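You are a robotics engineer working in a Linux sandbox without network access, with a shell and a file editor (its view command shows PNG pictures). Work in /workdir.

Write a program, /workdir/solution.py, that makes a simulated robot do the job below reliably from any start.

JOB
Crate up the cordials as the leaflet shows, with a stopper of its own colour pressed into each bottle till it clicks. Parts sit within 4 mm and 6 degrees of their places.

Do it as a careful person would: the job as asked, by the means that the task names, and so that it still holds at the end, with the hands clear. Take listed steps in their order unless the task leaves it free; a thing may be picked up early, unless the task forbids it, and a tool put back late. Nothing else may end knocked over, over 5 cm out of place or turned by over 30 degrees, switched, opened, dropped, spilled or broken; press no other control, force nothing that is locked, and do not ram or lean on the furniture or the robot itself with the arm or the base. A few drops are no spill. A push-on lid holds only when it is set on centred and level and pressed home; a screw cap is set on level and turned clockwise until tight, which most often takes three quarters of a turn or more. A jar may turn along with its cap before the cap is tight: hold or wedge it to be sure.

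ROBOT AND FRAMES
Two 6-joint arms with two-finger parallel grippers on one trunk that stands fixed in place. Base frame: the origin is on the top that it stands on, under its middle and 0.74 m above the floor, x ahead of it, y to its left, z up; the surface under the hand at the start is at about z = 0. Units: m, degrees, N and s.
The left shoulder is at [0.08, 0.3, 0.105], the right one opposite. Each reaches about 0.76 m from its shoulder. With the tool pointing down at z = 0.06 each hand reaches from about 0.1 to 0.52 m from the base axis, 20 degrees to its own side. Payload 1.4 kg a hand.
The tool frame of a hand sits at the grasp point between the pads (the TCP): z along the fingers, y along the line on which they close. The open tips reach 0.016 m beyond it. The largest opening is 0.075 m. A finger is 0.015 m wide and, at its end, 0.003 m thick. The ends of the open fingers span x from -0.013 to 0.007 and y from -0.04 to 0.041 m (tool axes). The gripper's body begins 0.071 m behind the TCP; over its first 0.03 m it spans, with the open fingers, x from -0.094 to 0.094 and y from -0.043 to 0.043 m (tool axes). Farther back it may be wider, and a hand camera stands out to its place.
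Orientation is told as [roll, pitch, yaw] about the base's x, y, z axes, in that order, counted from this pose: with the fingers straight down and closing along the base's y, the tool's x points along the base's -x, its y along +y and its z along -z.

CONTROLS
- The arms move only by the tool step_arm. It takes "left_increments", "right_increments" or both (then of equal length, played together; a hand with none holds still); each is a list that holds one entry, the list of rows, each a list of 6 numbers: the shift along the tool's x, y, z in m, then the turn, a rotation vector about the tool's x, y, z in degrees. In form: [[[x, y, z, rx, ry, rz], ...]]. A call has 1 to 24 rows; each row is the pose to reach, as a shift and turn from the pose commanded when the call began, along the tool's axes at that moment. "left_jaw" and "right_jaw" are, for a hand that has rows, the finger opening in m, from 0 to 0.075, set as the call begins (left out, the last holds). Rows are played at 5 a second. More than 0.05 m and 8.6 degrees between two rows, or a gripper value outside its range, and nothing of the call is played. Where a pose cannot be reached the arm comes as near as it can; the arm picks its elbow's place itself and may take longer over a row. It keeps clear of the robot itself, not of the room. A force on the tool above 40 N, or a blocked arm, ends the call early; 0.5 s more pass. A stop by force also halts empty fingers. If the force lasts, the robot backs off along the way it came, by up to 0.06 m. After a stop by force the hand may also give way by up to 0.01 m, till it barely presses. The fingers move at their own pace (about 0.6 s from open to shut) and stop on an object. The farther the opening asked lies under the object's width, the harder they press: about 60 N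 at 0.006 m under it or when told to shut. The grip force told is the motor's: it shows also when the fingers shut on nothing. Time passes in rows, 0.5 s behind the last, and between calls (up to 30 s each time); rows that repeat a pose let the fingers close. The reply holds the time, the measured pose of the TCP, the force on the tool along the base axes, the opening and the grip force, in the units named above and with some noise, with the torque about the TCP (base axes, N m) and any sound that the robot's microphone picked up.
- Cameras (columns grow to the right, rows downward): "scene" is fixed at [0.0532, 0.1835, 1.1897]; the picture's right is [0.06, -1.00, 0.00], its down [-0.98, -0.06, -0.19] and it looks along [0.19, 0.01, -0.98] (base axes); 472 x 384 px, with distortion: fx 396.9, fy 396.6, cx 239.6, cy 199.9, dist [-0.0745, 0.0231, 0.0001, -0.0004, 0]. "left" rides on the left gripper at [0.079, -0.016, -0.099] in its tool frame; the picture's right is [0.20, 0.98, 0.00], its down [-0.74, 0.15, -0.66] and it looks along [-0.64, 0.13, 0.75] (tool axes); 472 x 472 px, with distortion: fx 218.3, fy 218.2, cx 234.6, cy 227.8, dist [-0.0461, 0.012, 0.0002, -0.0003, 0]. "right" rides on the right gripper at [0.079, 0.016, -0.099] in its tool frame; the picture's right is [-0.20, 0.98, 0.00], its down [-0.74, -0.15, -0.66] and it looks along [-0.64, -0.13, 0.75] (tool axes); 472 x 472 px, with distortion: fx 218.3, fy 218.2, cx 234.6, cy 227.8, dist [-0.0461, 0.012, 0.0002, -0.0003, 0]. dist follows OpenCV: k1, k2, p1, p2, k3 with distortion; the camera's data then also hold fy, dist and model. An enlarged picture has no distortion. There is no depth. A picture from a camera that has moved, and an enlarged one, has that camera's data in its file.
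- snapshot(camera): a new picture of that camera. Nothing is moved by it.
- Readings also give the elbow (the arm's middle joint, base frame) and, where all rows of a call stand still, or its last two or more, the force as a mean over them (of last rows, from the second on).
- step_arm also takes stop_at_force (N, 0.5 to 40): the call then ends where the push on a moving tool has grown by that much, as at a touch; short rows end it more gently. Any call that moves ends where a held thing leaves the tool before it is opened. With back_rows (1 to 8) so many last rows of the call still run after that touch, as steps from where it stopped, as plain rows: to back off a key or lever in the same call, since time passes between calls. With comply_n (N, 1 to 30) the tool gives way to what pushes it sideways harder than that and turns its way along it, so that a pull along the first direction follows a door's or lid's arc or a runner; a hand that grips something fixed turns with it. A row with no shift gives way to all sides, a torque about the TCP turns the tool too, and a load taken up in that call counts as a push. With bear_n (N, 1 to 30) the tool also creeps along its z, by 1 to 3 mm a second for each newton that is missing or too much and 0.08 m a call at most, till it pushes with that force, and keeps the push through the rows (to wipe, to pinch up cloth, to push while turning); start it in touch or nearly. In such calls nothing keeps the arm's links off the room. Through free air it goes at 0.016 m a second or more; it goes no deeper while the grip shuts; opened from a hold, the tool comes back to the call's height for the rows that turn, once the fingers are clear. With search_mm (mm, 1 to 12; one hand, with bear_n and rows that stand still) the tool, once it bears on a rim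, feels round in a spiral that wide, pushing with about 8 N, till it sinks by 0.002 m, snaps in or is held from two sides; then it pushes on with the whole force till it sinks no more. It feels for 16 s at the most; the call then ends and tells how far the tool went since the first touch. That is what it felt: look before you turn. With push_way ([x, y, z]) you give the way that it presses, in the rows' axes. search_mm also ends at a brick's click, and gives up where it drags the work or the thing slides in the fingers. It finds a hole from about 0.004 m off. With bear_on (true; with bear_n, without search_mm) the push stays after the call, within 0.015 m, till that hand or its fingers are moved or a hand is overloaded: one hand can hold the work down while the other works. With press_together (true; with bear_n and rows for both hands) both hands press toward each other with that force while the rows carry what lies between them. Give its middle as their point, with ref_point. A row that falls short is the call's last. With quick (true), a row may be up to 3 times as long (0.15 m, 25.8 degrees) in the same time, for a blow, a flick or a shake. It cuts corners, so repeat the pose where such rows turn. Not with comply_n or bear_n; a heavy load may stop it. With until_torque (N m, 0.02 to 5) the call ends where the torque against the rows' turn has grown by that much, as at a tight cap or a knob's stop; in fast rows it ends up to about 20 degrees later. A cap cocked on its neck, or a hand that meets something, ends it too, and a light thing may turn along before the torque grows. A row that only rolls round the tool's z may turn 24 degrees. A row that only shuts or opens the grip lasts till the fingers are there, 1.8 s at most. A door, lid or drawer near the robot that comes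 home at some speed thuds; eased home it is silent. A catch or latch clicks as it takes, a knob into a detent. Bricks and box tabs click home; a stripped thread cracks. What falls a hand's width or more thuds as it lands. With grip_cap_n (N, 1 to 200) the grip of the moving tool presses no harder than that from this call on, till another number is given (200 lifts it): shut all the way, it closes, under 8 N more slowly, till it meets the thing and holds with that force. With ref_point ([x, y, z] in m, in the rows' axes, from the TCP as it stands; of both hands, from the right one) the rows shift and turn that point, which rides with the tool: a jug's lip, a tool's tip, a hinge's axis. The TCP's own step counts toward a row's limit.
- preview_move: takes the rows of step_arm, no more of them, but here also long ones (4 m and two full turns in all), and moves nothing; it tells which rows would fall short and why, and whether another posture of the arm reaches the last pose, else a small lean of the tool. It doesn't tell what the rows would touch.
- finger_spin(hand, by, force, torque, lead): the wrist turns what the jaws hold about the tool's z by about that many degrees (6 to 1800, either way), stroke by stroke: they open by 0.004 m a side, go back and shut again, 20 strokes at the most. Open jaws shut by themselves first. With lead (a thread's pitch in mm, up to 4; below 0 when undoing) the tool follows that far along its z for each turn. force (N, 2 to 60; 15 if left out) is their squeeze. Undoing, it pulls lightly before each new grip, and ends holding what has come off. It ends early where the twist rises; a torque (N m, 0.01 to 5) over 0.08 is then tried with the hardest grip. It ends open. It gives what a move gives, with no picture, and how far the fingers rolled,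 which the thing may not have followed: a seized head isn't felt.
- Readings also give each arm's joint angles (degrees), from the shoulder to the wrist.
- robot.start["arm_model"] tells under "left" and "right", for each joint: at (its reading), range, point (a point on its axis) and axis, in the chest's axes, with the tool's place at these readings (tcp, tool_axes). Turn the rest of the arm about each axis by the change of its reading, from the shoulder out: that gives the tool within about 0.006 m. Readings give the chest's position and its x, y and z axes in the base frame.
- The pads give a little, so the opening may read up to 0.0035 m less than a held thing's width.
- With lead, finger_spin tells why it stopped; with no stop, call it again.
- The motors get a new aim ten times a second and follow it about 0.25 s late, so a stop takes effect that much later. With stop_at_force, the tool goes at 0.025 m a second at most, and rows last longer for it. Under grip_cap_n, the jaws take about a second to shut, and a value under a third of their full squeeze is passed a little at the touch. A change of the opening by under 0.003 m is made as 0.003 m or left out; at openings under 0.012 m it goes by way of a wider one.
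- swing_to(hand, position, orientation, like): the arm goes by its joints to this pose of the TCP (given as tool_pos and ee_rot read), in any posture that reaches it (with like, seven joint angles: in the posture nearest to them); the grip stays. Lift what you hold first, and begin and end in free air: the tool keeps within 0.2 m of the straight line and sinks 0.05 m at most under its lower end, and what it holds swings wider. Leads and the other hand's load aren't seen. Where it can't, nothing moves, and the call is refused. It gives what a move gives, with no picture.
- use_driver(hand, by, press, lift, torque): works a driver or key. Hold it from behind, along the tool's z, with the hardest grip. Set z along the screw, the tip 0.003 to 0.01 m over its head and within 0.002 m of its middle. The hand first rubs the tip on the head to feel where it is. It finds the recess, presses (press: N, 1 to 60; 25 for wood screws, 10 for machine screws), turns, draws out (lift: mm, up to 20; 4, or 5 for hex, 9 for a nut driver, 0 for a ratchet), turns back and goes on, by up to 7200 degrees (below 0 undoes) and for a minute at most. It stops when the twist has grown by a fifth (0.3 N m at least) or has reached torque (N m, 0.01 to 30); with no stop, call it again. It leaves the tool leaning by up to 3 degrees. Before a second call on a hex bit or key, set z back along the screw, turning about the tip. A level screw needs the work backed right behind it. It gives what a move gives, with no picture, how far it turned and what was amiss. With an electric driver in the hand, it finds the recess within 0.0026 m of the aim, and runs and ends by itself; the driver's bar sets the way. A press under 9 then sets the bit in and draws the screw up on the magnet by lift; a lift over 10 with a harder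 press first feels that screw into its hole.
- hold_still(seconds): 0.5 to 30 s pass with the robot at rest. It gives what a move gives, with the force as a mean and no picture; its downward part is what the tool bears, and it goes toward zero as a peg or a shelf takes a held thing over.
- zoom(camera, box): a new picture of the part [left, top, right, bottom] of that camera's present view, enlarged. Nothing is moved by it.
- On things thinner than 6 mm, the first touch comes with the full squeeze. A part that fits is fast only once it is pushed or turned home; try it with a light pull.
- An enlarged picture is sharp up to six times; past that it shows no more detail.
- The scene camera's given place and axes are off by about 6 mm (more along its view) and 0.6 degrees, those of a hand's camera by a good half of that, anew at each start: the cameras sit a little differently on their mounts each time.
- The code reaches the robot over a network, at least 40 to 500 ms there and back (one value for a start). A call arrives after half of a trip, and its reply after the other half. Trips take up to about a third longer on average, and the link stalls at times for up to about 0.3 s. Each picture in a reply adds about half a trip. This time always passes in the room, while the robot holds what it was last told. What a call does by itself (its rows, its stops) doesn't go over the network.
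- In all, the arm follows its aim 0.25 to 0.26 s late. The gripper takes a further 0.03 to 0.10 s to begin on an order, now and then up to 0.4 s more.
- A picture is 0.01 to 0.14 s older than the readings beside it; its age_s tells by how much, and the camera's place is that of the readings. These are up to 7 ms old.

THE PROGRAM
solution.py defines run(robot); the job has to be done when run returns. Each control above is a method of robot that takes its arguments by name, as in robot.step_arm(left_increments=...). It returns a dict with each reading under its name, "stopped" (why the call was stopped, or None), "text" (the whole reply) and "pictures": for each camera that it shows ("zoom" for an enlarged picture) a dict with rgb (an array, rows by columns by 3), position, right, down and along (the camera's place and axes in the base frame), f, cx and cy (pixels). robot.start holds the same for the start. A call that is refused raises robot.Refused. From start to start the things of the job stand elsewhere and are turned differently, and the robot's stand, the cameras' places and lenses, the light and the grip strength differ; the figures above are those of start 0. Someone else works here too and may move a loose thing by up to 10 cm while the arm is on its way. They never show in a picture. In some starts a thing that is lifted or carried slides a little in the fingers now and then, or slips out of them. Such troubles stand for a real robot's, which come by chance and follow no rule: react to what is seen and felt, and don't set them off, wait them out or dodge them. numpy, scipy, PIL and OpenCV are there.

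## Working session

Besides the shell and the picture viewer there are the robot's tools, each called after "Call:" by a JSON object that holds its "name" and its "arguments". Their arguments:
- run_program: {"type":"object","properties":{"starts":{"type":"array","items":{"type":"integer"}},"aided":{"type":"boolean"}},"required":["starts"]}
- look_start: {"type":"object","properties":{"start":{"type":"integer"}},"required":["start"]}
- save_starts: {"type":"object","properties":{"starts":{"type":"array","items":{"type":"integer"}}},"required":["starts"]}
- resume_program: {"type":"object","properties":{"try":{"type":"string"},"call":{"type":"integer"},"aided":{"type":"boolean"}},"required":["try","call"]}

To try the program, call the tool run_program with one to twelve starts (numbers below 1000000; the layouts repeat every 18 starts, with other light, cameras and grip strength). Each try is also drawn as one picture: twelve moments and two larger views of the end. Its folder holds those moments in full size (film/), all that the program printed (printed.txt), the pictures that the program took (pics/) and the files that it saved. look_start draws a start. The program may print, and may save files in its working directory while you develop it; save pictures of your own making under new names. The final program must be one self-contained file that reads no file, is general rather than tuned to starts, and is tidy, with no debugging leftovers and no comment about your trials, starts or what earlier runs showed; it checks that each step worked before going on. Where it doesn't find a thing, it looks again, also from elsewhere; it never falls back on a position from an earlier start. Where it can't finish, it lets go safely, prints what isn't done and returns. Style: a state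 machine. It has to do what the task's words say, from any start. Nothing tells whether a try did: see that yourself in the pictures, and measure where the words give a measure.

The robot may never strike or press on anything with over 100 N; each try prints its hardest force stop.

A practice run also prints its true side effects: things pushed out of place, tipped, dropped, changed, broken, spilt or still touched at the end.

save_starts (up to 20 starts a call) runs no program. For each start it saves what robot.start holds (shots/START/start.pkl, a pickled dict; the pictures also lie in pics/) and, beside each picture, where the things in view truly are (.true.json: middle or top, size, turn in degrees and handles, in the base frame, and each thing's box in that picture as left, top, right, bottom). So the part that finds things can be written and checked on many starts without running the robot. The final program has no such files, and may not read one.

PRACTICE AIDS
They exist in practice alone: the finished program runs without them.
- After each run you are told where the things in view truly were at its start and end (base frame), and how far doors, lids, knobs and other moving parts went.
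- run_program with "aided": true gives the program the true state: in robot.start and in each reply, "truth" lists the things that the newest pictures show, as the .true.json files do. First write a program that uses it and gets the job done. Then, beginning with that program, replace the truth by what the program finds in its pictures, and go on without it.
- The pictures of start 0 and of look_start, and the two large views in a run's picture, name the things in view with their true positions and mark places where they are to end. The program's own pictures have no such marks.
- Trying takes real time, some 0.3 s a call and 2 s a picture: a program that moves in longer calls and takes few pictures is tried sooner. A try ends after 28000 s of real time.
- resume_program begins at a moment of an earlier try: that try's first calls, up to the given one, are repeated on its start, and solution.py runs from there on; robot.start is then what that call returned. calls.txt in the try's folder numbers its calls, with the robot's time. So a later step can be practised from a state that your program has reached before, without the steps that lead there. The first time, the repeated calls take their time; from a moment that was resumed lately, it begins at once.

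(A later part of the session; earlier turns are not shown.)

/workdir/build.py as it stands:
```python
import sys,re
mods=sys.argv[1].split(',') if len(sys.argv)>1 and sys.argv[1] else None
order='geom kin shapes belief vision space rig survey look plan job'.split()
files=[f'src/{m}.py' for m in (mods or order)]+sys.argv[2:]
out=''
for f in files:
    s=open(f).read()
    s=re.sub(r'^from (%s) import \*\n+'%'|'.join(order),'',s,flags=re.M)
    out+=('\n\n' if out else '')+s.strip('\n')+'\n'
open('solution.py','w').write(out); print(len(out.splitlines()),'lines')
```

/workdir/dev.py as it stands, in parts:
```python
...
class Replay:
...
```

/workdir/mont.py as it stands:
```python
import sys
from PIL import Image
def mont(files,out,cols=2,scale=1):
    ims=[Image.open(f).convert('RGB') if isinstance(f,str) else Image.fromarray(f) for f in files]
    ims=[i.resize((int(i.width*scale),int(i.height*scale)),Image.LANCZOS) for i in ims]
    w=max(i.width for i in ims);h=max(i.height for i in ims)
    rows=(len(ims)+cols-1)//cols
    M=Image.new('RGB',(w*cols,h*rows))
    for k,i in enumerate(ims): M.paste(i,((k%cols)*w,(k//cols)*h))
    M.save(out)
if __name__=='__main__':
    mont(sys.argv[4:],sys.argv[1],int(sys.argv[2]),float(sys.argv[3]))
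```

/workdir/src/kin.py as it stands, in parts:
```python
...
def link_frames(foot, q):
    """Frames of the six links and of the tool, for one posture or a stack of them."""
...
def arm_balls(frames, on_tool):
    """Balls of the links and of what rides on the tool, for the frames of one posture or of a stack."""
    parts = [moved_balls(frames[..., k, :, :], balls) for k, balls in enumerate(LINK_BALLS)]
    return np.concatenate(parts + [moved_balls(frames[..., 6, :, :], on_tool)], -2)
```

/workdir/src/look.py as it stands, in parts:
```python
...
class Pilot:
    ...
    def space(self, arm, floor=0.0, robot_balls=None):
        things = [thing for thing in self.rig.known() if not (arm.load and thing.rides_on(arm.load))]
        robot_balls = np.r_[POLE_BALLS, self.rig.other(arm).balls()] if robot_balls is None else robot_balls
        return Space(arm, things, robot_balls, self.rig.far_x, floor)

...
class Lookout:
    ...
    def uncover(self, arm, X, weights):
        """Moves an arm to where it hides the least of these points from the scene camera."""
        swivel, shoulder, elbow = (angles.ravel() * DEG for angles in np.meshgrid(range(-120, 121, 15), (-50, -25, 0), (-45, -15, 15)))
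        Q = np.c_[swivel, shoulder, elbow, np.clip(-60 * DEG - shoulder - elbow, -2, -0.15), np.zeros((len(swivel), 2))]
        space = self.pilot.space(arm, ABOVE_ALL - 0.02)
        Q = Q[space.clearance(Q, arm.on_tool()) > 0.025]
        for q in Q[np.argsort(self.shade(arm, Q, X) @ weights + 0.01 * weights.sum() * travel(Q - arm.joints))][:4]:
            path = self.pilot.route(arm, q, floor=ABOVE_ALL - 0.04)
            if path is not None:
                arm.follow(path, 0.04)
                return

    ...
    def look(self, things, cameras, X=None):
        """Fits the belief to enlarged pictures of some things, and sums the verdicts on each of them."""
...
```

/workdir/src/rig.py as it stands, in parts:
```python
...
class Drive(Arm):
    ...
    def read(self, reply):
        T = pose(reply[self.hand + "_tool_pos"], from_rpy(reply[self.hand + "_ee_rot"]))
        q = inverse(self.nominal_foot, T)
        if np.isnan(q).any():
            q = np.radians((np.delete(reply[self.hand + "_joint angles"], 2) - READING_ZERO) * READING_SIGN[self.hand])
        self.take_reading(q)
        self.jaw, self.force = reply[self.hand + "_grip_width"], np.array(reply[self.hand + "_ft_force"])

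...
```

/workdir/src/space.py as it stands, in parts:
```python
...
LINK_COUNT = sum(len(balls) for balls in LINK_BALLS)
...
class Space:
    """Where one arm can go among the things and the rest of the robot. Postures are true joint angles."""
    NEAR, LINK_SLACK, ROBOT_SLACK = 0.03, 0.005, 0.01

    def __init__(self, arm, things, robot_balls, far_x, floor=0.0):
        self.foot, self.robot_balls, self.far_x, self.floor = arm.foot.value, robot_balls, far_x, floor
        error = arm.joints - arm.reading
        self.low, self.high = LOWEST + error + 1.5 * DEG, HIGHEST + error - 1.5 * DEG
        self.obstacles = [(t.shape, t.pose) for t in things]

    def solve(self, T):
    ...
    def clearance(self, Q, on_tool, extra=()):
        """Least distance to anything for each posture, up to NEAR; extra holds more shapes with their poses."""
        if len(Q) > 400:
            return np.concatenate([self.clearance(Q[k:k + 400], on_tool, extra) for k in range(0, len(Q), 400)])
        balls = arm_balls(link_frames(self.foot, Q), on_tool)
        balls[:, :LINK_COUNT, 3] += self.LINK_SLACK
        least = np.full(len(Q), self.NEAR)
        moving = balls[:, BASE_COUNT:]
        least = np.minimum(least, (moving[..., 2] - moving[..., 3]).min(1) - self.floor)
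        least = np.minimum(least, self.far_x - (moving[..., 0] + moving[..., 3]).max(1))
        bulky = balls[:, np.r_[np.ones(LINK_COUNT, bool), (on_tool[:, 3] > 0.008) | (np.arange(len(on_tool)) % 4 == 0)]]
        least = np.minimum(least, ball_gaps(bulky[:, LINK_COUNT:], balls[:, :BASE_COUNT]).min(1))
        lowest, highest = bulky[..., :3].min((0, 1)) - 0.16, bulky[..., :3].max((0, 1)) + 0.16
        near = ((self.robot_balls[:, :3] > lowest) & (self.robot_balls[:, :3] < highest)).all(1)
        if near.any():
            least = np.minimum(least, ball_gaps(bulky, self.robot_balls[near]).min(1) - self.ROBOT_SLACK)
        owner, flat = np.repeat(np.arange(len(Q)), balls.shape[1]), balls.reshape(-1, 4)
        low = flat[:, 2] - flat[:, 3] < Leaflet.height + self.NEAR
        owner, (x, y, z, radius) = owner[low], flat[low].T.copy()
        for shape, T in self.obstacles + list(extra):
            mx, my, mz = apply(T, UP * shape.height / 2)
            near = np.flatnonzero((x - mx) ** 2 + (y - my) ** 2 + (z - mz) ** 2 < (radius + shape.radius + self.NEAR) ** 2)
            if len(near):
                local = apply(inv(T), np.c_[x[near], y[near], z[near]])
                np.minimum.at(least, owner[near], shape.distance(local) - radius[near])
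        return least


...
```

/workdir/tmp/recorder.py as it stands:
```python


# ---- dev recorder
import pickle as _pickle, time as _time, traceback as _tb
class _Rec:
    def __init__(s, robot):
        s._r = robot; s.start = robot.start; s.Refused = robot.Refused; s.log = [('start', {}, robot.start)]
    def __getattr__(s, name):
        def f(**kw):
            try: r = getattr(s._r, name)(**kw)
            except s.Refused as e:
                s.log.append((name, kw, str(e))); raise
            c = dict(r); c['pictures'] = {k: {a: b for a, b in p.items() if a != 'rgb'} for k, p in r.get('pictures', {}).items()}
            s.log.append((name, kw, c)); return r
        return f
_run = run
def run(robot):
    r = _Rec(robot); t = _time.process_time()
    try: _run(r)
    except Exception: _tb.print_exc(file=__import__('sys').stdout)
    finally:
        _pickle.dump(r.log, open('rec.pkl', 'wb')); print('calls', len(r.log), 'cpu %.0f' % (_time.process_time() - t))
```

```bash
cd /workdir; cat runs/014_start11/log.txt | cut -c1-200; cat > tmp/t.py <<'E'
from dev import *
R=Replay('014_start11')
for n,kw,r in R.log[-4:]:
    k=[k for k in kw if 'incr' in k]
    print(n,np.array(kw[k[0]][0])[[0,1,-1]] if k else kw, len(kw[k[0]][0]) if k else '', r if isinstance(r,str) else r['stopped'])
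E
./py tmp/t.py
```

```text
   0    0s PREPARE
  19   45s   fit left 0.82 0.48 0.69 0.69 0.56 0.33 0.29 0.38 0.24 0.48 0.49 0.54 0.55 0.34 0.60 0.60
  21   51s   fit left 0.83 0.55 0.59 0.63 0.57 0.50 0.36 0.41 0.37 0.50 0.50 0.42 0.20 0.48 0.77
  23   56s   fit left 0.82 0.63 0.64 0.69 0.73 0.37 0.42 0.35 0.46 0.31 0.72 0.56
  25   62s   fit left 0.82 0.44 0.74 0.71 0.70 0.42 0.31 0.30 0.06 0.53 0.60 0.73 0.67
  27   67s   fit left 0.77 0.63 0.55 0.61 0.73 0.43 0.35 0.40 0.39 0.59 0.36 0.62 0.61
  29   71s   fit left 0.84 0.62 0.34 0.37 0.50 0.41 0.56 0.45 0.58 0.59
  31   76s   fit left 0.85 0.55 0.49 0.34 0.34 0.37 0.46 0.48 0.45 0.71 0.57 0.67 0.69
  33   82s   fit right 0.87 0.70 0.56 0.75 0.57 0.46 0.44 0.56 0.57 0.42 0.69 0.60
  36   92s   fit right 0.65 0.73 0.51 0.55 0.56 0.53 0.52 0.54 0.46 0.54 0.69 0.52 0.50
  38   97s   fit right 0.73 0.83 0.61 0.62 0.41 0.56 0.44 0.56 0.56 0.64 0.56 0.54 0.78 0.50
  40  102s   fit right 0.25 0.14 0.51 0.50 0.19 0.26 0.09 0.19 0.21 0.26 0.02 0.11 0.01
snapshot {'camera': 'right'}  None
step_arm [[  0.0043  -0.003    0.001   -0.403    0.766   -0.3466]
 [  0.0057  -0.0028   0.0005  -1.588    0.7588   0.0368]
 [  0.0624   0.0017  -0.0021 -18.6215  -0.9906   2.6674]] 17 None
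snapshot {'camera': 'right'}  None
step_arm [[ -0.0265  -0.0437   0.004   13.5885  -6.8085  -3.0421]
 [ -0.0455  -0.0884  -0.0078  27.9523 -10.6934  -5.1269]
 [  0.1773   0.0134  -0.206   46.6579  61.1154  59.3244]] 24 row 1 steps farther than a row can; nothing moved
```

```bash
cd /workdir; ./py - <<'E'
s=open('src/space.py').read()
s=s.replace('''        balls = arm_balls(link_frames(self.foot, Q), on_tool)
        balls[:, :LINK_COUNT, 3] += self.LINK_SLACK
        least = np.full(len(Q), self.NEAR)
''','''        frames = link_frames(self.foot, Q)
        balls = arm_balls(frames, on_tool)
        balls[:, :LINK_COUNT, 3] += self.LINK_SLACK
        wrist_ahead = ((frames[:, 4, :3, 3] - frames[:, 0, :3, 3]) * frames[:, 0, :3, 0]).sum(1)
        least = np.minimum(wrist_ahead - self.WRIST_AHEAD, self.NEAR)
''').replace("NEAR, LINK_SLACK, ROBOT_SLACK = 0.03, 0.005, 0.01","NEAR, LINK_SLACK, ROBOT_SLACK, WRIST_AHEAD = 0.03, 0.005, 0.01, 0.06")
open('src/space.py','w').write(s)
s=open('src/look.py').read()
s=s.replace("range(-120, 121, 15), (-50, -25, 0), (-45, -15, 15))","range(-120, 121, 15), (-45, -30, -15, 0), (-40, -20, 0, 20))")
open('src/look.py','w').write(s)
s=open('tmp/recorder.py').read()
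s=s.replace("except Exception: _tb.print_exc(file=__import__('sys').stdout)","except Exception as e: print('CRASH', repr(e), [(f.name, f.lineno) for f in _tb.extract_tb(e.__traceback__) if f.name not in ('g', 'f', 'run')])")
open('tmp/recorder.py','w').write(s)
E
./py build.py "" tmp/trace.py tmp/recorder.py
```

```text
2114 lines
```

Call:
{"name": "run_program", "arguments": {"starts": [11], "aided": true}}

```text
start 11: the program ran to its end; ended at 2446 s after 1295 calls; force stops 1, the hardest at 40 N; side effects: cc stopper is still touched; picture: runs/015_start11/film.png
truly, at the start (base frame, m): cordial crate middle [0.398, 0.111, 0.037], turned -163.0 degrees; long divider middle [0.427, 0.33, 0.055], turned -104.0 degrees; short divider middle [0.33, 0.354, 0.055], turned -104.0 degrees; short divider middle [0.379, 0.342, 0.055], turned -104.0 degrees; plum cordial bottle middle [0.315, -0.198, 0.083], turned -136.0 degrees; apple cordial bottle middle [0.567, -0.269, 0.083], turned -46.0 degrees; rhubarb cordial bottle middle [0.4, -0.295, 0.083], turned 163.0 degrees; rhubarb cordial bottle middle [0.161, -0.066, 0.083], turned -50.0 degrees; apple cordial bottle middle [0.335, -0.1, 0.083], turned 65.0 degrees; plum cordial bottle middle [0.537, -0.077, 0.083], turned -50.0 degrees; purple stopper middle [0.31, -0.283, 0.015], turned -179.0 degrees; yellow stopper middle [0.165, 0.169, 0.015], turned -39.0 degrees; pink stopper middle [0.458, -0.039, 0.015], turned -67.0 degrees; pink stopper middle [0.139, 0.11, 0.015], turned 27.0 degrees; yellow stopper middle [0.236, -0.186, 0.015], turned 81.0 degrees; purple stopper middle [0.498, 0.332, 0.015], turned -93.0 degrees
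truly, at the end (base frame, m): cordial crate middle [0.403, 0.111, 0.037], turned -164.0 degrees; long divider middle [0.402, 0.111, 0.051], turned -164.0 degrees; short divider middle [0.43, 0.118, 0.051], turned 104.0 degrees; short divider middle [0.374, 0.103, 0.051], turned 104.0 degrees; plum cordial bottle middle [0.463, 0.099, 0.091], turned -108.0 degrees; apple cordial bottle middle [0.395, 0.139, 0.091], turned 60.0 degrees; rhubarb cordial bottle middle [0.45, 0.153, 0.091], turned -175.0 degrees; rhubarb cordial bottle middle [0.354, 0.068, 0.091], turned -5.0 degrees; apple cordial bottle middle [0.41, 0.083, 0.091], turned 91.0 degrees; plum cordial bottle middle [0.339, 0.122, 0.096], turned -54.0 degrees; purple stopper middle [0.34, 0.124, 0.179], turned -114.0 degrees; yellow stopper middle [0.395, 0.139, 0.174], turned -53.0 degrees; pink stopper middle [0.45, 0.153, 0.174], turned -91.0 degrees; pink stopper middle [0.354, 0.068, 0.174], turned 50.0 degrees; yellow stopper middle [0.41, 0.083, 0.174], turned 125.0 degrees; purple stopper middle [0.463, 0.099, 0.174], turned -125.0 degrees
Trouble: the plum stopper does not go into its place
pictures 243 time 2445.9
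calls 1296 cpu 75
```

View /workdir/runs/015_start11/film.png

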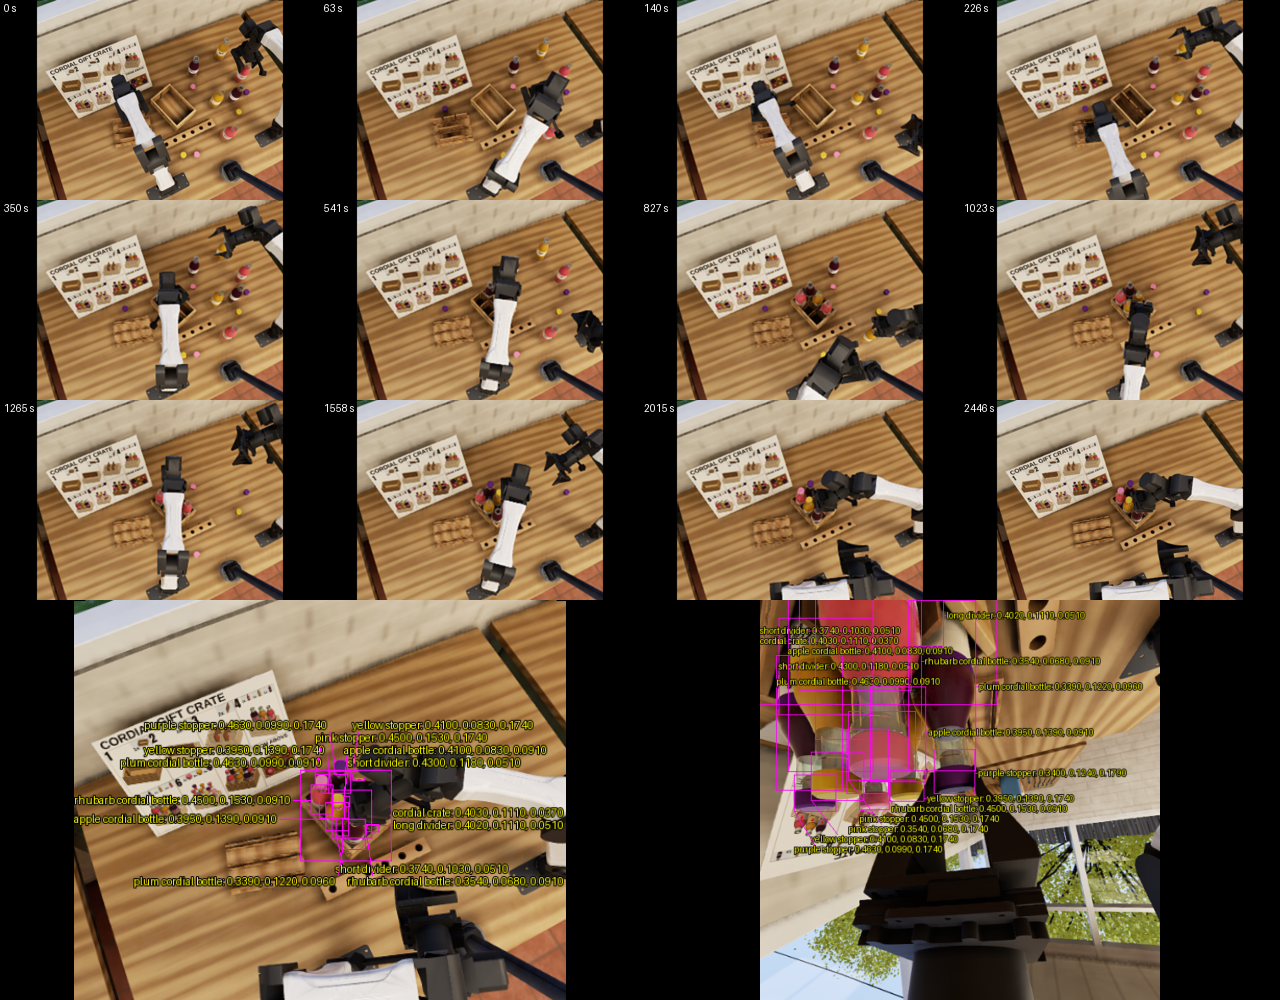

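```bash
cd /workdir; L=runs/015_start11/log.txt; wc -l $L; sed -n '16,125p' $L | cut -c6-170
```

```text
1435 runs/015_start11/log.txt
 123s CHOOSE
 123s     leaflet [663.6 359.7 133.2] 
 123s     crate [401.2 110.1  36.7] err[ 3.2 -0.9 -0.3] tilt 0.1/0
 123s     rack [383.5 341.6  13. ] 
 123s     block [248.1 100.3   8.9] 
 123s     long divider [432.4 329.2  55. ] err[ 5.4 -0.8  0. ] tilt 0.1/0
 123s     short divider [383.9 341.6  55. ] err[ 4.9 -0.4  0. ] tilt 0.1/0
 123s     short divider [335.3 354.1  54.9] err[ 5.3  0.1 -0.1] tilt 0.2/0
 123s     plum bottle [ 316.  -198.8   82.4] err[ 1.  -0.8 -0.6] tilt 0.0/0
 123s     plum bottle [539.9 -80.   82.5] err[ 2.9 -3.  -0.5] tilt 0.0/0
 123s     apple bottle [ 336.  -101.6   82.7] err[ 1.  -1.6 -0.3] tilt 0.1/0
 123s     apple bottle [ 568.4 -273.2   82.5] err[ 1.4 -4.2 -0.5] tilt 0.0/0
 123s     rhubarb bottle [161.8 -65.3  82.3] err[ 0.8  0.7 -0.7] tilt 0.1/0
 123s     rhubarb bottle [ 400.1 -297.7   82.5] err[ 0.1 -2.7 -0.5] tilt 0.0/0
 123s     plum stopper [ 311.5 -285.3   14.5] err[ 1.5 -2.3 -0.5] tilt 0.0/0
 123s     plum stopper [504.7 331.6  14.5] err[ 6.7 -0.4 -0.5] tilt 0.0/0
 123s     apple stopper [170.  170.4  14.6] err[ 5.   1.4 -0.4] tilt 0.0/0
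 123s     apple stopper [ 237.9 -188.9   14.5] err[ 1.9 -2.9 -0.5] tilt 0.0/0
 123s     rhubarb stopper [142.9 111.7  14.6] err[ 3.9  1.7 -0.4] tilt 0.0/0
 123s     rhubarb stopper [461.5 -40.9  14.6] err[ 3.5 -1.9 -0.4] tilt 0.0/0
 123s    zero [ 0.7  0.6 -0.9 -2.  -2.8  0.3] mount [-1.9 -2.6  0.9 -0.5  0.3  0.3] sd [0.8 0.5 0.9]
 123s    zero [-1.1  0.6 -0.6  0.8  1.9 -2.4] mount [ 3.7 -0.6 -3.  -0.1  0.  -0.1] sd [0.8 0.4 0.8]
 123s APPROACH long divider [432.4 329.2  55. ] left lean 20 [ 0.  0. 80.] price 0.8 to [401.2 110.1   9.7]
 129s    go left [  1.  17. -26.  -5.  19.  74.] miss [-2.2 -2.1  0.2] bias [ 0.   0.2 -0.2 -0.2 -0.   0.1]
 131s    go left [  1.  23. -12. -15.  19.  74.] miss [1.5 0.6 2.5] bias [-0.   0.3 -0.1 -0.1  0.1  0.1]
 131s GRASP
 131s   fit left long divider n157 s0.82 err[5.4 0.8 0.1] tilt 0.1/0
 131s   fit scene long divider n65 s0.75 err[5.2 0.9 0. ] tilt 0.1/0
 131s   verdict {'long divider': 2}
 134s     glide l miss [ 1.8 -1.  -1.7]  push 0.0 F [ 4. -1.  1.] jaw 21.8 tilt 0.3
 136s     glide l miss [-0.2  0.2 -2.8]  push 0.0 F [ 0. -0. -0.] jaw 21.8 tilt 0.4
 140s     glide l miss [0.2 0.1 0.1]  push 0.0 F [ 3. -0.  1.] jaw 21.8 tilt 0.2
 140s   fit left long divider n178 s0.79 err[5.1 0.7 0.1] tilt 0.2/0
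 140s   verdict {'long divider': 1}
 142s CARRY
 145s     glide l miss [-0.7  0.1 -3.5] h 26.1 push 0.0 F [-3.  1. -2.] jaw 3.1 tilt 0.2
 145s   fit left long divider n144 s0.86 err[ 5.2  0.9 -0.4] tilt 0.1/0 miss [ 30.1 219.6  26.9]
 145s   fit scene long divider n88 s0.75 err[ 5.1  1.  -0.7] tilt 0.2/0 miss [ 29.7 219.3  26.6]
 145s   verdict {'long divider': 2}
 156s    go left [-31.  24. -24. -12.  14.  46.] miss [-1.2  1.5  4.2] bias [-0.1  0.1 -0.3  0.1  0.   0.3]
 156s LOWER
 156s   fit left long divider n145 s0.80 err[ 3.3  0.8 -0.1] tilt 0.4/0 | crate n145 s0.80 err[ 3.3  0.4 -0.3] tilt 0.1/0 miss [-0.8  1.2 86.2]
 156s   fit right long divider n214 s0.85 err[3.3 0.7 0.2] tilt 0.5/0 | crate n266 s0.77 err[ 3.4  0.4 -0.3] tilt 0.1/0 miss [-0.8  1.2 86.6]
 156s   fit scene crate n114 s0.82 err[ 2.8  0.9 -0.3] tilt 0.1/0 miss [-0.8  1.3 86.6]
 156s   verdict {'long divider': 2, 'crate': 3}
 159s     glide l miss [ 0.5 -1.2  1.9] h 71.9 push 0.0 F [ 3. -2.  2.] jaw 3.1 tilt 0.3
 161s     glide l miss [-0.2 -1.1 -1.6] h 68.4 push 0.0 F [ 3. -2.  2.] jaw 3.1 tilt 0.1
 162s     glide l miss [-1.7  0.1 -1.5] h 68.5 push 0.0 F [-1.  0. -2.] jaw 3.1 tilt 0.3
 164s     glide l miss [ 0.6 -1.2  1.3] h 71.3 push 0.0 F [-2.  2. -2.] jaw 3.1 tilt 0.2
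 165s     glide l miss [ 0.6 -1.2  1.3] h 71.3 push 0.0 F [-0. -0. -0.] jaw 3.1 tilt 0.3
 165s   fit left long divider n147 s0.84 err[2.6 0.8 0.9] tilt 0.2/0 | crate n157 s0.79 err[ 2.9  0.9 -0.3] tilt 0.1/0 miss [-0.2 -1.2 71.2]
 165s   fit right long divider n226 s0.85 err[2.6 0.6 0.9] tilt 0.2/0 | crate n274 s0.73 err[ 2.9  0.8 -0.4] tilt 0.1/0 miss [-0.2 -1.2 71.2]
 165s   fit scene crate n113 s0.80 err[ 2.5  0.8 -0.4] tilt 0.1/0 miss [-0.2 -1.2 71.2]
 165s   verdict {'long divider': 2, 'crate': 3}
 168s     glide l miss [-0.  -1.4  1.2] h 71.2 push 0.0 F [-1.  0. -0.] jaw 3.1 tilt 0.3
 170s     glide l miss [-0.1 -0.5  0.6] h 70.6 push 0.0 F [ 2. -2.  2.] jaw 3.1 tilt 0.1
 171s     glide l miss [-0.2  0.6 -0.4] h 69.6 push 0.0 F [ 0. -1.  2.] jaw 3.1 tilt 0.1
 172s     glide l miss [-0.9  1.2 -0.2] h 69.8 push 0.0 F [-2.  2. -2.] jaw 3.1 tilt 0.3
 174s     glide l miss [ 0.1  0.8 -0.1] h 69.9 push 0.0 F [-3.  2. -3.] jaw 3.1 tilt 0.2
 176s     glide l miss [0.5 0.8 1.5] h 67.4 push 0.0 F [ 3. -0.  2.] jaw 3.1 tilt 0.0
 178s     glide l miss [-0.3 -0.1 -2.2] h 61.2 push 0.0 F [ 4. -2.  1.] jaw 3.1 tilt 0.3
 180s     glide l miss [-0.3 -0.4 -1.6] h 55.6 push 0.0 F [ 4. -2.  2.] jaw 3.1 tilt 0.4
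 183s     glide l miss [ 0.1 -0.  -3. ] h 34.6 push 0.0 F [ 4. -2.  2.] jaw 3.1 tilt 0.3
 186s     glide l miss [ 0.3  0.2 -3.2] h 13.4 push 0.0 F [ 3. -2.  1.] jaw 3.1 tilt 0.3
 188s     glide l miss [ 0.1 -0.4 -0.6] h 1.4 push 0.0 F [ 2. -1.  1.] jaw 3.1 tilt 0.2
 190s     glide l miss [-0.  -0.9  1.8] h -0.7 push 0.0 F [ 4. -3.  3.] jaw 3.1 tilt 0.1
 192s     glide l miss [ 0.4 -0.5  3.6] h -1.2 push 0.0 F [ 2. -2.  3.] jaw 3.1 tilt 0.2
 194s     glide l miss [ 0.2 -0.5  3.8] h -1.3 push 3.0 F [ 1. -2.  8.] jaw 3.1 tilt 0.2
 194s RELEASE
 196s     glide l miss [-0.  -0.3  0.1] h -1.3 push 0.0 F [ 0. -2.  3.] jaw 3.1 tilt 0.1
 200s     glide l miss [-0.9  1.  -4.3]  push 0.0 F [-3.  2. -2.] jaw 22.1 tilt 0.5
 200s   fit left long divider n194 s0.75 err[2.9 0.9 0.8] tilt 0.2/0
 200s   fit right long divider n139 s0.92 err[3.  0.8 0.3] tilt 0.2/0
 200s   verdict {'long divider': 2}
 200s CHOOSE
 200s APPROACH short divider [334.2 355.6  55. ] left lean 28 [-34.   0.  80.] price 1.5 to [429.  120.    9.7]
 211s    go right [ 10.  19. -25. -31.  43.  76.] miss [-0.6  0.3  2.1] bias [-0.1  0.  -0.1  0.   0.  -0.1]
 213s    go left [-31.  24. -35.  -6.  14.  46.] miss [-0.5  0.6  0.1] bias [ 0.   0.1 -0.2  0.   0.2  0. ]
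 217s    go left [-5. -7. -1. -6. 28. 80.] miss [3.4 0.  1.1] bias [ 0.   0.  -0.1  0.4  0.1  0.1]
 220s    go left [ -5.  -2.  17. -18.  28.  80.] miss [-0.3  1.5  0.6] bias [ 0.   0.   0.   0.2  0.  -0. ]
 220s GRASP
 220s   fit left short divider n145 s0.83 err[4.3 2.  0. ] tilt 0.2/0
 220s   verdict {'short divider': 1}
 224s     glide l miss [-1.4  0.3  0.8]  push 0.0 F [0. 1. 2.] jaw 22.1 tilt 0.3
 224s   fit left short divider n133 s0.84 err[4.2 1.9 0. ] tilt 0.2/0
 224s   verdict {'short divider': 1}
 226s     glide l miss [-1.4 -0.5 -0.4]  push 0.0 F [-0. -1.  2.] jaw 22.1 tilt 0.4
 227s     glide l miss [ 0.3 -0.8 -0.5]  push 0.0 F [ 1. -1.  0.] jaw 22.1 tilt 0.1
 229s CARRY
 233s     glide l miss [-1.3  0.3 -1.2] h 29.0 push 0.0 F [-1.  1. -2.] jaw 3.1 tilt 0.3
 233s   fit left short divider n135 s0.86 err[ 4.3  2.9 -1.1] tilt 0.6/1 miss [-95.1 236.6  28.2]
 233s   fit scene short divider n44 s0.82 err[ 4.3  2.3 -0.8] tilt 0.6/1 miss [-95.2 236.2  28.5]
 233s   verdict {'short divider': 2}
 244s    go left [-17.  21. -24. -13. -24. -53.] miss [0.6 0.1 2.3] bias [ 0.  -0.   0.1 -0.2 -0.1  0. ]
 244s LOWER
 244s   fit left short divider n116 s0.74 err[2.7 0.4 0.3] tilt 0.4/1 | crate n154 s0.76 err[ 2.7  0.3 -0.3] tilt 0.1/0 miss [  0.9  -2.2 106.6]
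 244s   fit right short divider n152 s0.84 err[2.1 0.8 0.7] tilt 0.6/1 | crate n170 s0.59 err[ 2.3  0.5 -0.4] tilt 0.1/0 miss [  0.9  -2.2 107. ]
 244s   fit scene short divider n9 s0.69 err[2.6 1.1 0.7] tilt 0.6/1 | crate n72 s0.91 err[ 2.7  0.7 -0.3] tilt 0.1/0 miss [  0.8  -2.1 107. ]
 244s   verdict {'short divider': 2, 'crate': 3}
 248s     glide l miss [-0.2 -1.6 -0.4] h 91.6 push 0.0 F [ 4. -2.  2.] jaw 3.1 tilt 0.3
 250s     glide l miss [-0.  -0.2 -0.8] h 91.2 push 0.0 F [ 4. -1.  2.] jaw 3.1 tilt 0.2
 250s   fit left short divider n124 s0.80 err[3.1 0.7 0.7] tilt 0.1/0 | crate n162 s0.80 err[ 2.9  0.7 -0.3] tilt 0.1/0 miss [ 1.9  0.8 91. ]
 250s   fit right short divider n160 s0.87 err[3.  0.9 0.7] tilt 0.1/0 | crate n174 s0.54 err[ 2.8  0.8 -0.3] tilt 0.1/0 miss [ 1.9  0.8 91. ]
 250s   fit scene short divider n10 s0.76 err[3.3 1.1 0.7] tilt 0.1/0 | crate n71 s0.90 err[ 3.1  0.9 -0.3] tilt 0.1/0 miss [ 1.9  0.9 91. ]
 250s   verdict {'short divider': 2, 'crate': 3}
 253s     glide l miss [-0.1  1.  -1. ] h 91.0 push 0.0 F [3. 0. 2.] jaw 3.1 tilt 0.4
 254s     glide l miss [-0.1  0.4 -0.8] h 91.2 push 0.0 F [ 0.  1. -2.] jaw 3.1 tilt 0.3
 256s     glide l miss [ 1.1 -0.   1.4] h 88.7 push 0.0 F [ 4. -0.  2.] jaw 3.1 tilt 0.2
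 258s     glide l miss [ 1.2 -0.7  1. ] h 85.7 push 0.0 F [2. 0. 0.] jaw 3.1 tilt 0.3
 260s     glide l miss [ 0.5 -1.7  1.3] h 83.0 push 0.0 F [ 3. -1.  2.] jaw 3.1 tilt 0.4
```

```bash
cd /workdir; R=runs/015_start11; ls -la --time-style=full-iso $R | cut -c24-; ls -l --time-style=full-iso $R/pics/*.png | awk '{print $7,$9}' | sed 's/\.[0-9]* .*\// /' | sort | awk 'NR%25==1'; ls -ld --time-style=full-iso runs/00[89]* runs/01* | awk '{print $7,$9}' | cut -c1-8,19- | tr '\n' ' '; L=$R/log.txt; grep -E "APPROACH|TEXT|STOPPED|TROUBLE" $L | cut -c1-150
```

```text
nt    4096 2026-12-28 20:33:09.713067276 +0000 .
nt    4096 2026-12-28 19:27:45.276879663 +0000 ..
nt   27234 1970-01-01 00:00:00.000000000 +0000 calls.txt
nt    4096 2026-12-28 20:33:09.621067271 +0000 film
nt 1552564 1970-01-01 00:00:00.000000000 +0000 film.png
nt  128777 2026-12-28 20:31:44.434017167 +0000 log.txt
nt 1597643 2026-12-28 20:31:44.445063200 +0000 marks.pkl
nt   20480 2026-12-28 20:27:13.218882375 +0000 pics
nt      96 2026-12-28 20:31:44.489063202 +0000 printed.txt
nt 7532970 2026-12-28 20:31:44.485063201 +0000 rec.pkl
nt  104971 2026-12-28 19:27:45.290471795 +0000 solution.py
00:00:00 000_left.png
00:00:00 065_right.png
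00:00:00 1083_zoom.png
00:00:00 1276_zoom.png
00:00:00 193_zoom.png
00:00:00 300_zoom.png
00:00:00 408_zoom.png
00:00:00 498_zoom.png
00:00:00 598_zoom.png
00:00:00 827_zoom.png
18:04:11 runs/008_start0 18:04:19 runs/008_start1 18:04:25 runs/008_start2 18:04:15 runs/008_start3 18:04:26 runs/008_start4 18:04:31 runs/008_start5 18:04:18 runs/008_start6 18:04:24 runs/008_start7 18:04:33 runs/008_start8 18:07:12 runs/009_start10 18:06:59 runs/009_start11 18:07:19 runs/009_start12 18:07:05 runs/009_start13 18:06:52 runs/009_start14 18:07:01 runs/009_start15 18:07:06 runs/009_start16 18:07:04 runs/009_start17 18:07:28 runs/009_start9 18:11:21 runs/010_start3 18:11:13 runs/010_start4 18:14:21 runs/011_start1 18:16:48 runs/012_start3 19:16:15 runs/013_start6 19:21:15 runs/014_start11 20:33:09 runs/015_start11   49  123s APPROACH long divider [432.4 329.2  55. ] left lean 20 [ 0.  0. 80.] price 0.8 to [401.2 110.1   9.7]
  93  200s APPROACH short divider [334.2 355.6  55. ] left lean 28 [-34.   0.  80.] price 1.5 to [429.  120.    9.7]
 141  296s APPROACH short divider [382.8 344.   55.1] left lean 28 [-34.   0.  80.] price 1.3 to [372.6 104.3   9.6]
 189  389s APPROACH plum bottle [ 315.5 -196.6   82.4] left lean 44 [  0.   0. 153.] price 1.1 to [465.  100.4   9.8]
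 240  492s APPROACH apple bottle [ 333.6 -100.6   82.7] left lean 36 [  0.   0. 153.] price 0.6 to [407.2  82.5   9.6]
 290  583s APPROACH rhubarb bottle [159.1 -65.3  82.4] left lean 36 [  0.   0. 153.] price 0.7 to [350.3  64.5   9.6]
 335  669s APPROACH rhubarb bottle [ 396.6 -298.9   82.5] left lean 80 [  0.   0. 153.] price 1.8 to [448.  153.    9.6]
 391  776s APPROACH apple bottle [ 564.8 -275.3   82.6] right lean 36 [  0.   0. 153.] price 4.9 to [148.6 -50.4   0. ]
 431  855s APPROACH apple bottle [148.5 -49.5  82.3] left lean 36 [  0.   0. 153.] price 0.6 to [392.3 137.5   9.5]
 484  959s APPROACH plum bottle [537.8 -82.2  82.5] left lean 70 [  0.   0. 153.] price 1.9 to [336.  121.2   9.5]
 533 1050s APPROACH plum stopper [505.3 329.3  14.6] left lean 36 [ 0.  0. 27.] price 0.7 to [466.8  95.3 158. ]
 562 1111s TEXT heard: snap
 569 1123s STOPPED stopped in row 4 (left hand): the arm was blocked; the commanded pose is now the measured one
 582 1147s STOPPED stopped in row 5 (left hand): the arm was blocked; the commanded pose is now the measured one
 596 1172s STOPPED stopped in row 3 (left hand): the arm was blocked; the commanded pose is now the measured one
 610 1197s STOPPED stopped in row 3 (left hand): the arm was blocked; the commanded pose is now the measured one
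 655 1271s STOPPED stopped in row 6 (left hand): the arm was blocked; the commanded pose is now the measured one
 668 1296s STOPPED stopped in row 6 (left hand): the arm was blocked; the commanded pose is now the measured one
 680 1318s STOPPED stopped in row 5 (left hand): the arm was blocked; the commanded pose is now the measured one
 693 1342s STOPPED stopped in row 5 (left hand): the arm was blocked; the commanded pose is now the measured one
 743 1427s APPROACH apple stopper [ 235.4 -188.6   14.5] left lean 28 [ 0.   0.  26.4] price 0.5 to [409.5  81.2 158.1]
 781 1505s TEXT heard: snap
 790 1520s APPROACH rhubarb stopper [142.4 112.1  14.7] left lean 28 [ 0.   0.  26.4] price 0.5 to [351.8  65.2 158.1]
 828 1599s TEXT heard: snap
 838 1616s APPROACH rhubarb stopper [459.3 -42.   14.8] left lean 36 [ 0.  0. 27.] price 0.8 to [454.6 150.8 157.5]
 875 1688s TEXT heard: snap
 884 1705s STOPPED stopped in row 6 (left hand): the arm was blocked; the commanded pose is now the measured one
 898 1731s STOPPED stopped in row 5 (left hand): the force on the tool passed its limit at 40 N (the readings are from after the stop); the commanded 
 912 1756s STOPPED stopped in row 6 (left hand): the arm was blocked; the commanded pose is now the measured one
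 926 1782s STOPPED stopped in row 5 (left hand): the arm was blocked; the commanded pose is now the measured one
 973 1860s APPROACH apple stopper [169.8 171.   14.7] left lean 28 [ 0.   0.  26.4] price 0.5 to [393.5 137.5 157.6]
1002 1921s TEXT heard: snap
1018 1948s APPROACH plum stopper [ 307.3 -285.4   14.4] right lean 44 [ 0.   0.  27.5] price 1.1 to [337.7 121.7 157.8]
1065 2044s TEXT heard: snap
1067 2047s STOPPED stopped in row 3 (right hand): the arm was blocked; the commanded pose is now the measured one
1080 2070s STOPPED stopped in row 3 (right hand): the arm was blocked; the commanded pose is now the measured one
1092 2094s STOPPED stopped in row 5 (right hand): the arm was blocked; the commanded pose is now the measured one
1105 2118s STOPPED stopped in row 5 (right hand): the arm was blocked; the commanded pose is now the measured one
1114 2135s STOPPED stopped in row 5 (right hand): the arm was blocked; the commanded pose is now the measured one
1158 2204s STOPPED stopped in row 5 (right hand): the arm was blocked; the commanded pose is now the measured one
1169 2225s STOPPED stopped in row 5 (right hand): the arm was blocked; the commanded pose is now the measured one
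1181 2248s STOPPED stopped in row 5 (right hand): the arm was blocked; the commanded pose is now the measured one
1192 2268s STOPPED stopped in row 5 (right hand): the arm was blocked; the commanded pose is now the measured one
1203 2289s STOPPED stopped in row 5 (right hand): the arm was blocked; the commanded pose is now the measured one
1251 2363s STOPPED stopped in row 4 (right hand): the arm was blocked; the commanded pose is now the measured one
1263 2385s STOPPED stopped in row 5 (right hand): the arm was blocked; the commanded pose is now the measured one
1276 2408s STOPPED stopped in row 3 (right hand): the arm was blocked; the commanded pose is now the measured one
1287 2429s STOPPED stopped in row 5 (right hand): the arm was blocked; the commanded pose is now the measured one
1295 2446s TROUBLE the plum stopper does not go into its place
```

```bash
cd /workdir; L=runs/015_start11/log.txt; f(){ awk -v a=$1 -v b=$2 '$1>=a && $1<=b' $L | grep -v verdict | cut -c1-5,12-150 | sed 's/  */ /g; s/glide . //'; }; f 538 570; echo; f 770 789; echo; f 1056 1067; grep -n "heard\|sound" runs/015_start11/calls.txt | head -3
```

```text
 538 miss [1.3 0.4 0.2] push 0.0 F [ 2. 0. -0.] jaw 52.4 tilt 0.4
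 539 miss [1.9 1. 4.2] push 0.0 F [-0. 0. 1.] jaw 52.4 tilt 0.5
 540 fit left stopper n73 s0.69 err[ 8.5 -2.8 -0.4] tilt 0.0/0
 541 miss [ 0.5 -0.5 1.3] push 0.0 F [0. 0. 2.] jaw 52.4 tilt 0.4
 542 CARRY
 543 miss [-1. -0.2 -6.1] h -137.1 push 0.0 F [-1. 1. -2.] jaw 29.1 tilt 0.5
 544 fit left stopper n67 s0.75 err[ 9.8 -3.2 -0.6] tilt 1.0/1 miss [ 40.3 233.6 -136.1]
 546 go left [-27. 23. -31. -26. 1. 3.] miss [ 0.6 -0.7 -0.5] bias [-0.1 -0.2 -0. -0.2 0.2 0.2]
 546 LOWER
 547 fit left stopper n66 s0.77 err[ 4.7 -3.9 -0.3] tilt 0.1/2 | bottle n88 s0.42 err[ 2.9 -2.7 -0.5] tilt 0.1/0 miss [ 1. -1.2 32.2]
 548 fit right stopper n47 s0.42 err[ 4. -3.7 -0. ] tilt 0.1/2 | bottle n63 s0.54 err[ 2.9 -2.7 -0.5] tilt 0.1/0 miss [ 0.3 -1. 32.5]
 549 miss [-0.4 -0.1 -0.8] h 20.2 push 0.0 F [ 2. -1. 1.] jaw 28.8 tilt 0.2
 550 fit left stopper n65 s0.81 err[ 5.5 -4.3 -0.7] tilt 0.3/2 | bottle n68 s0.50 err[ 2.9 -2.7 -0.5] tilt 0.2/0 miss [ 0.8 -0.5 19.7]
 551 fit right stopper n47 s0.34 err[ 5.5 -4.3 -0.7] tilt 0.1/2 | bottle n58 s0.50 err[ 2.9 -2.7 -0.5] tilt 0.2/0 miss [ 0.8 -0.5 19.7]
 552 miss [-0.2 0.3 -1.2] h 19.8 push 0.0 F [ 2. -1. 1.] jaw 28.8 tilt 0.3
 553 miss [ 0.3 -0.4 -0.1] h 15.7 push 0.0 F [ 4. -3. 3.] jaw 28.8 tilt 0.1
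 554 miss [ 0.4 -0.4 0.6] h 12.3 push 0.0 F [ 4. -2. 2.] jaw 28.8 tilt 0.2
 555 miss [ 1.4 -0.8 2.3] h 10.6 push 0.0 F [ 4. -2. 4.] jaw 28.8 tilt 0.5
 556 miss [-1.3 0.6 -4.1] h 2.5 push 3.0 F [ 2. -1. 2.] jaw 28.8 tilt 0.5
 557 miss [ 1.6 -1.1 2.8] h 1.3 push 3.0 F [ 4. -2. 6.] jaw 28.8 tilt 0.5
 558 miss [ 1.7 -1.2 3.3] h 0.6 push 6.0 F [ 4. -2. 9.] jaw 28.8 tilt 0.8
 559 miss [ 1.1 -0.5 3.2] h -0.2 push 9.0 F [ 1. -0. 12.] jaw 28.8 tilt 0.7
 560 miss [ 0.3 -0.4 3.1] h -1.1 push 12.0 F [ 2. -2. 15.] jaw 28.8 tilt 0.7
 561 miss [-0. -0.1 3. ] h -2.1 push 15.0 F [ 1. -0. 17.] jaw 28.8 tilt 0.7
 562 TEXT heard: snap
 562 miss [-0.4 0.5 2.8] h -3.3 push 18.0 F [-3. -0. 15.] jaw 28.8 tilt 0.3
 563 miss [-1.8 1.3 -1.1] h -8.4 push 21.0 F [-0. -1. 21.] jaw 28.8 tilt 0.4
 564 miss [-1.4 1.1 1.9] h -10.5 push 21.0 F [ 1. -1. 24.] jaw 28.8 tilt 0.2
 565 miss [-1.1 1. 4. ] h -10.5 push 21.0 F [ 1. -1. 24.] jaw 28.8 tilt 0.2
 566 miss [-1.3 1. 3.6] h -10.9 push 24.0 F [-1. 0. 26.] jaw 28.8 tilt 0.2
 567 miss [-1.4 1.4 3.5] h -11.4 push 27.0 F [ 1. -1. 30.] jaw 28.8 tilt 0.2
 568 miss [-1.5 1.6 3. ] h -12.4 push 30.0 F [-0. -1. 32.] jaw 28.8 tilt 0.2
 569 STOPPED stopped in row 4 (left hand): the arm was blocked; the commanded pose is now the measured one
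 570 miss [ 3.6 -2. 17. ] h 0.6 push 0.0 F [-0. 0. 1.] jaw 28.8 tilt 2.8

 770 miss [-1.2 0.2 -1.4] h 10.0 push 3.0 F [ 1. -1. 3.] jaw 28.6 tilt 0.6
 771 miss [-0.9 0.7 -3.9] h 2.1 push 3.0 F [ 4. -2. 3.] jaw 28.6 tilt 1.0
 772 miss [ 1. -0.1 3.3] h 1.4 push 3.0 F [ 2. -3. 6.] jaw 28.6 tilt 0.5
 773 miss [ 1.1 -0.3 3.3] h 0.7 push 6.0 F [ 1. -2. 9.] jaw 28.6 tilt 0.4
 774 miss [ 0.7 -0.8 3.7] h 0.4 push 9.0 F [-2. 2. 10.] jaw 28.6 tilt 0.6
 775 miss [ 0.6 -0.7 3.5] h -0.1 push 12.0 F [ 2. -0. 15.] jaw 28.6 tilt 0.5
 776 miss [-0.1 -0.2 3.2] h -0.8 push 15.0 F [-1. -1. 18.] jaw 28.6 tilt 0.2
 777 miss [-1.5 0.5 1.6] h -3.3 push 18.0 F [ 1. -2. 22.] jaw 28.6 tilt 0.2
 778 miss [-1.2 0.7 4.6] h -2.6 push 18.0 F [-1. -1. 20.] jaw 28.6 tilt 0.3
 779 miss [-1.8 0.9 0.3] h -6.4 push 21.0 F [-1. 0. 21.] jaw 28.6 tilt 0.3
 780 miss [-1.6 0.9 5.2] h -5.1 push 21.0 F [ 0. -1. 23.] jaw 28.6 tilt 0.3
 781 TEXT heard: snap
 781 miss [-1.8 1.3 0.1] h -9.0 push 24.0 F [-0. -0. 24.] jaw 28.6 tilt 0.4
 782 miss [-1.8 1.2 3.9] h -9.1 push 24.0 F [ 1. -0. 25.] jaw 28.6 tilt 0.2
 783 miss [-1.8 1.3 3.4] h -9.7 push 27.0 F [-0. -2. 28.] jaw 28.6 tilt 0.2
 784 miss [-1.7 1.5 3.6] h -10.1 push 30.0 F [-1. -1. 33.] jaw 28.6 tilt 0.3
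 785 miss [-1.8 1.8 3.4] h -10.7 push 33.0 F [-2. 0. 33.] jaw 28.6 tilt 0.3
 785 RELEASE
 786 miss [ 4.3 -3.5 10.6] h -0.1 push 0.0 F [-5. 3. -1.] jaw 28.6 tilt 2.4
 788 miss [-1. 0.6 2.4] push 0.0 F [-4. 2. -4.] jaw 51.5 tilt 0.4
 789 fit left stopper n49 s0.76 err[ 2.5 -2.4 -0.5] tilt 0.2/0

1056 miss [0.7 0.9 2.5] h 1.6 push 3.0 F [2. 0. 4.] jaw 29.1 tilt 0.5
1057 miss [1.2 1.6 3.3] h 0.9 push 6.0 F [2. 2. 9.] jaw 29.1 tilt 0.6
1058 miss [0.6 0.9 2.9] h -0.2 push 9.0 F [-0. 0. 11.] jaw 29.1 tilt 0.4
1059 miss [-0.4 -0.5 2.3] h -1.9 push 12.0 F [-2. -2. 9.] jaw 29.1 tilt 0.3
1060 miss [-1.3 -0.1 2.9] h -3.0 push 15.0 F [-0. -3. 15.] jaw 29.1 tilt 0.3
1061 miss [-1.4 -1.9 0.8] h -6.2 push 18.0 F [-1. -0. 20.] jaw 29.1 tilt 0.3
1062 miss [-0.9 -1.8 3.9] h -6.4 push 18.0 F [-1. -1. 20.] jaw 29.1 tilt 0.2
1063 miss [-1. -1.6 0.2] h -10.2 push 21.0 F [-1. -2. 22.] jaw 29.1 tilt 0.3
1064 miss [-0.9 -1. 2.4] h -11.8 push 21.0 F [ 2. -0. 24.] jaw 29.1 tilt 0.1
1065 TEXT heard: snap
1065 miss [-1.5 -1.8 2.6] h -13.2 push 24.0 F [ 1. 0. 27.] jaw 29.1 tilt 0.4
1066 miss [-2.7 -1.9 2.7] h -14.5 push 27.0 F [-0. -1. 29.] jaw 29.1 tilt 0.4
1067 STOPPED stopped in row 3 (right hand): the arm was blocked; the commanded pose is now the measured one
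```

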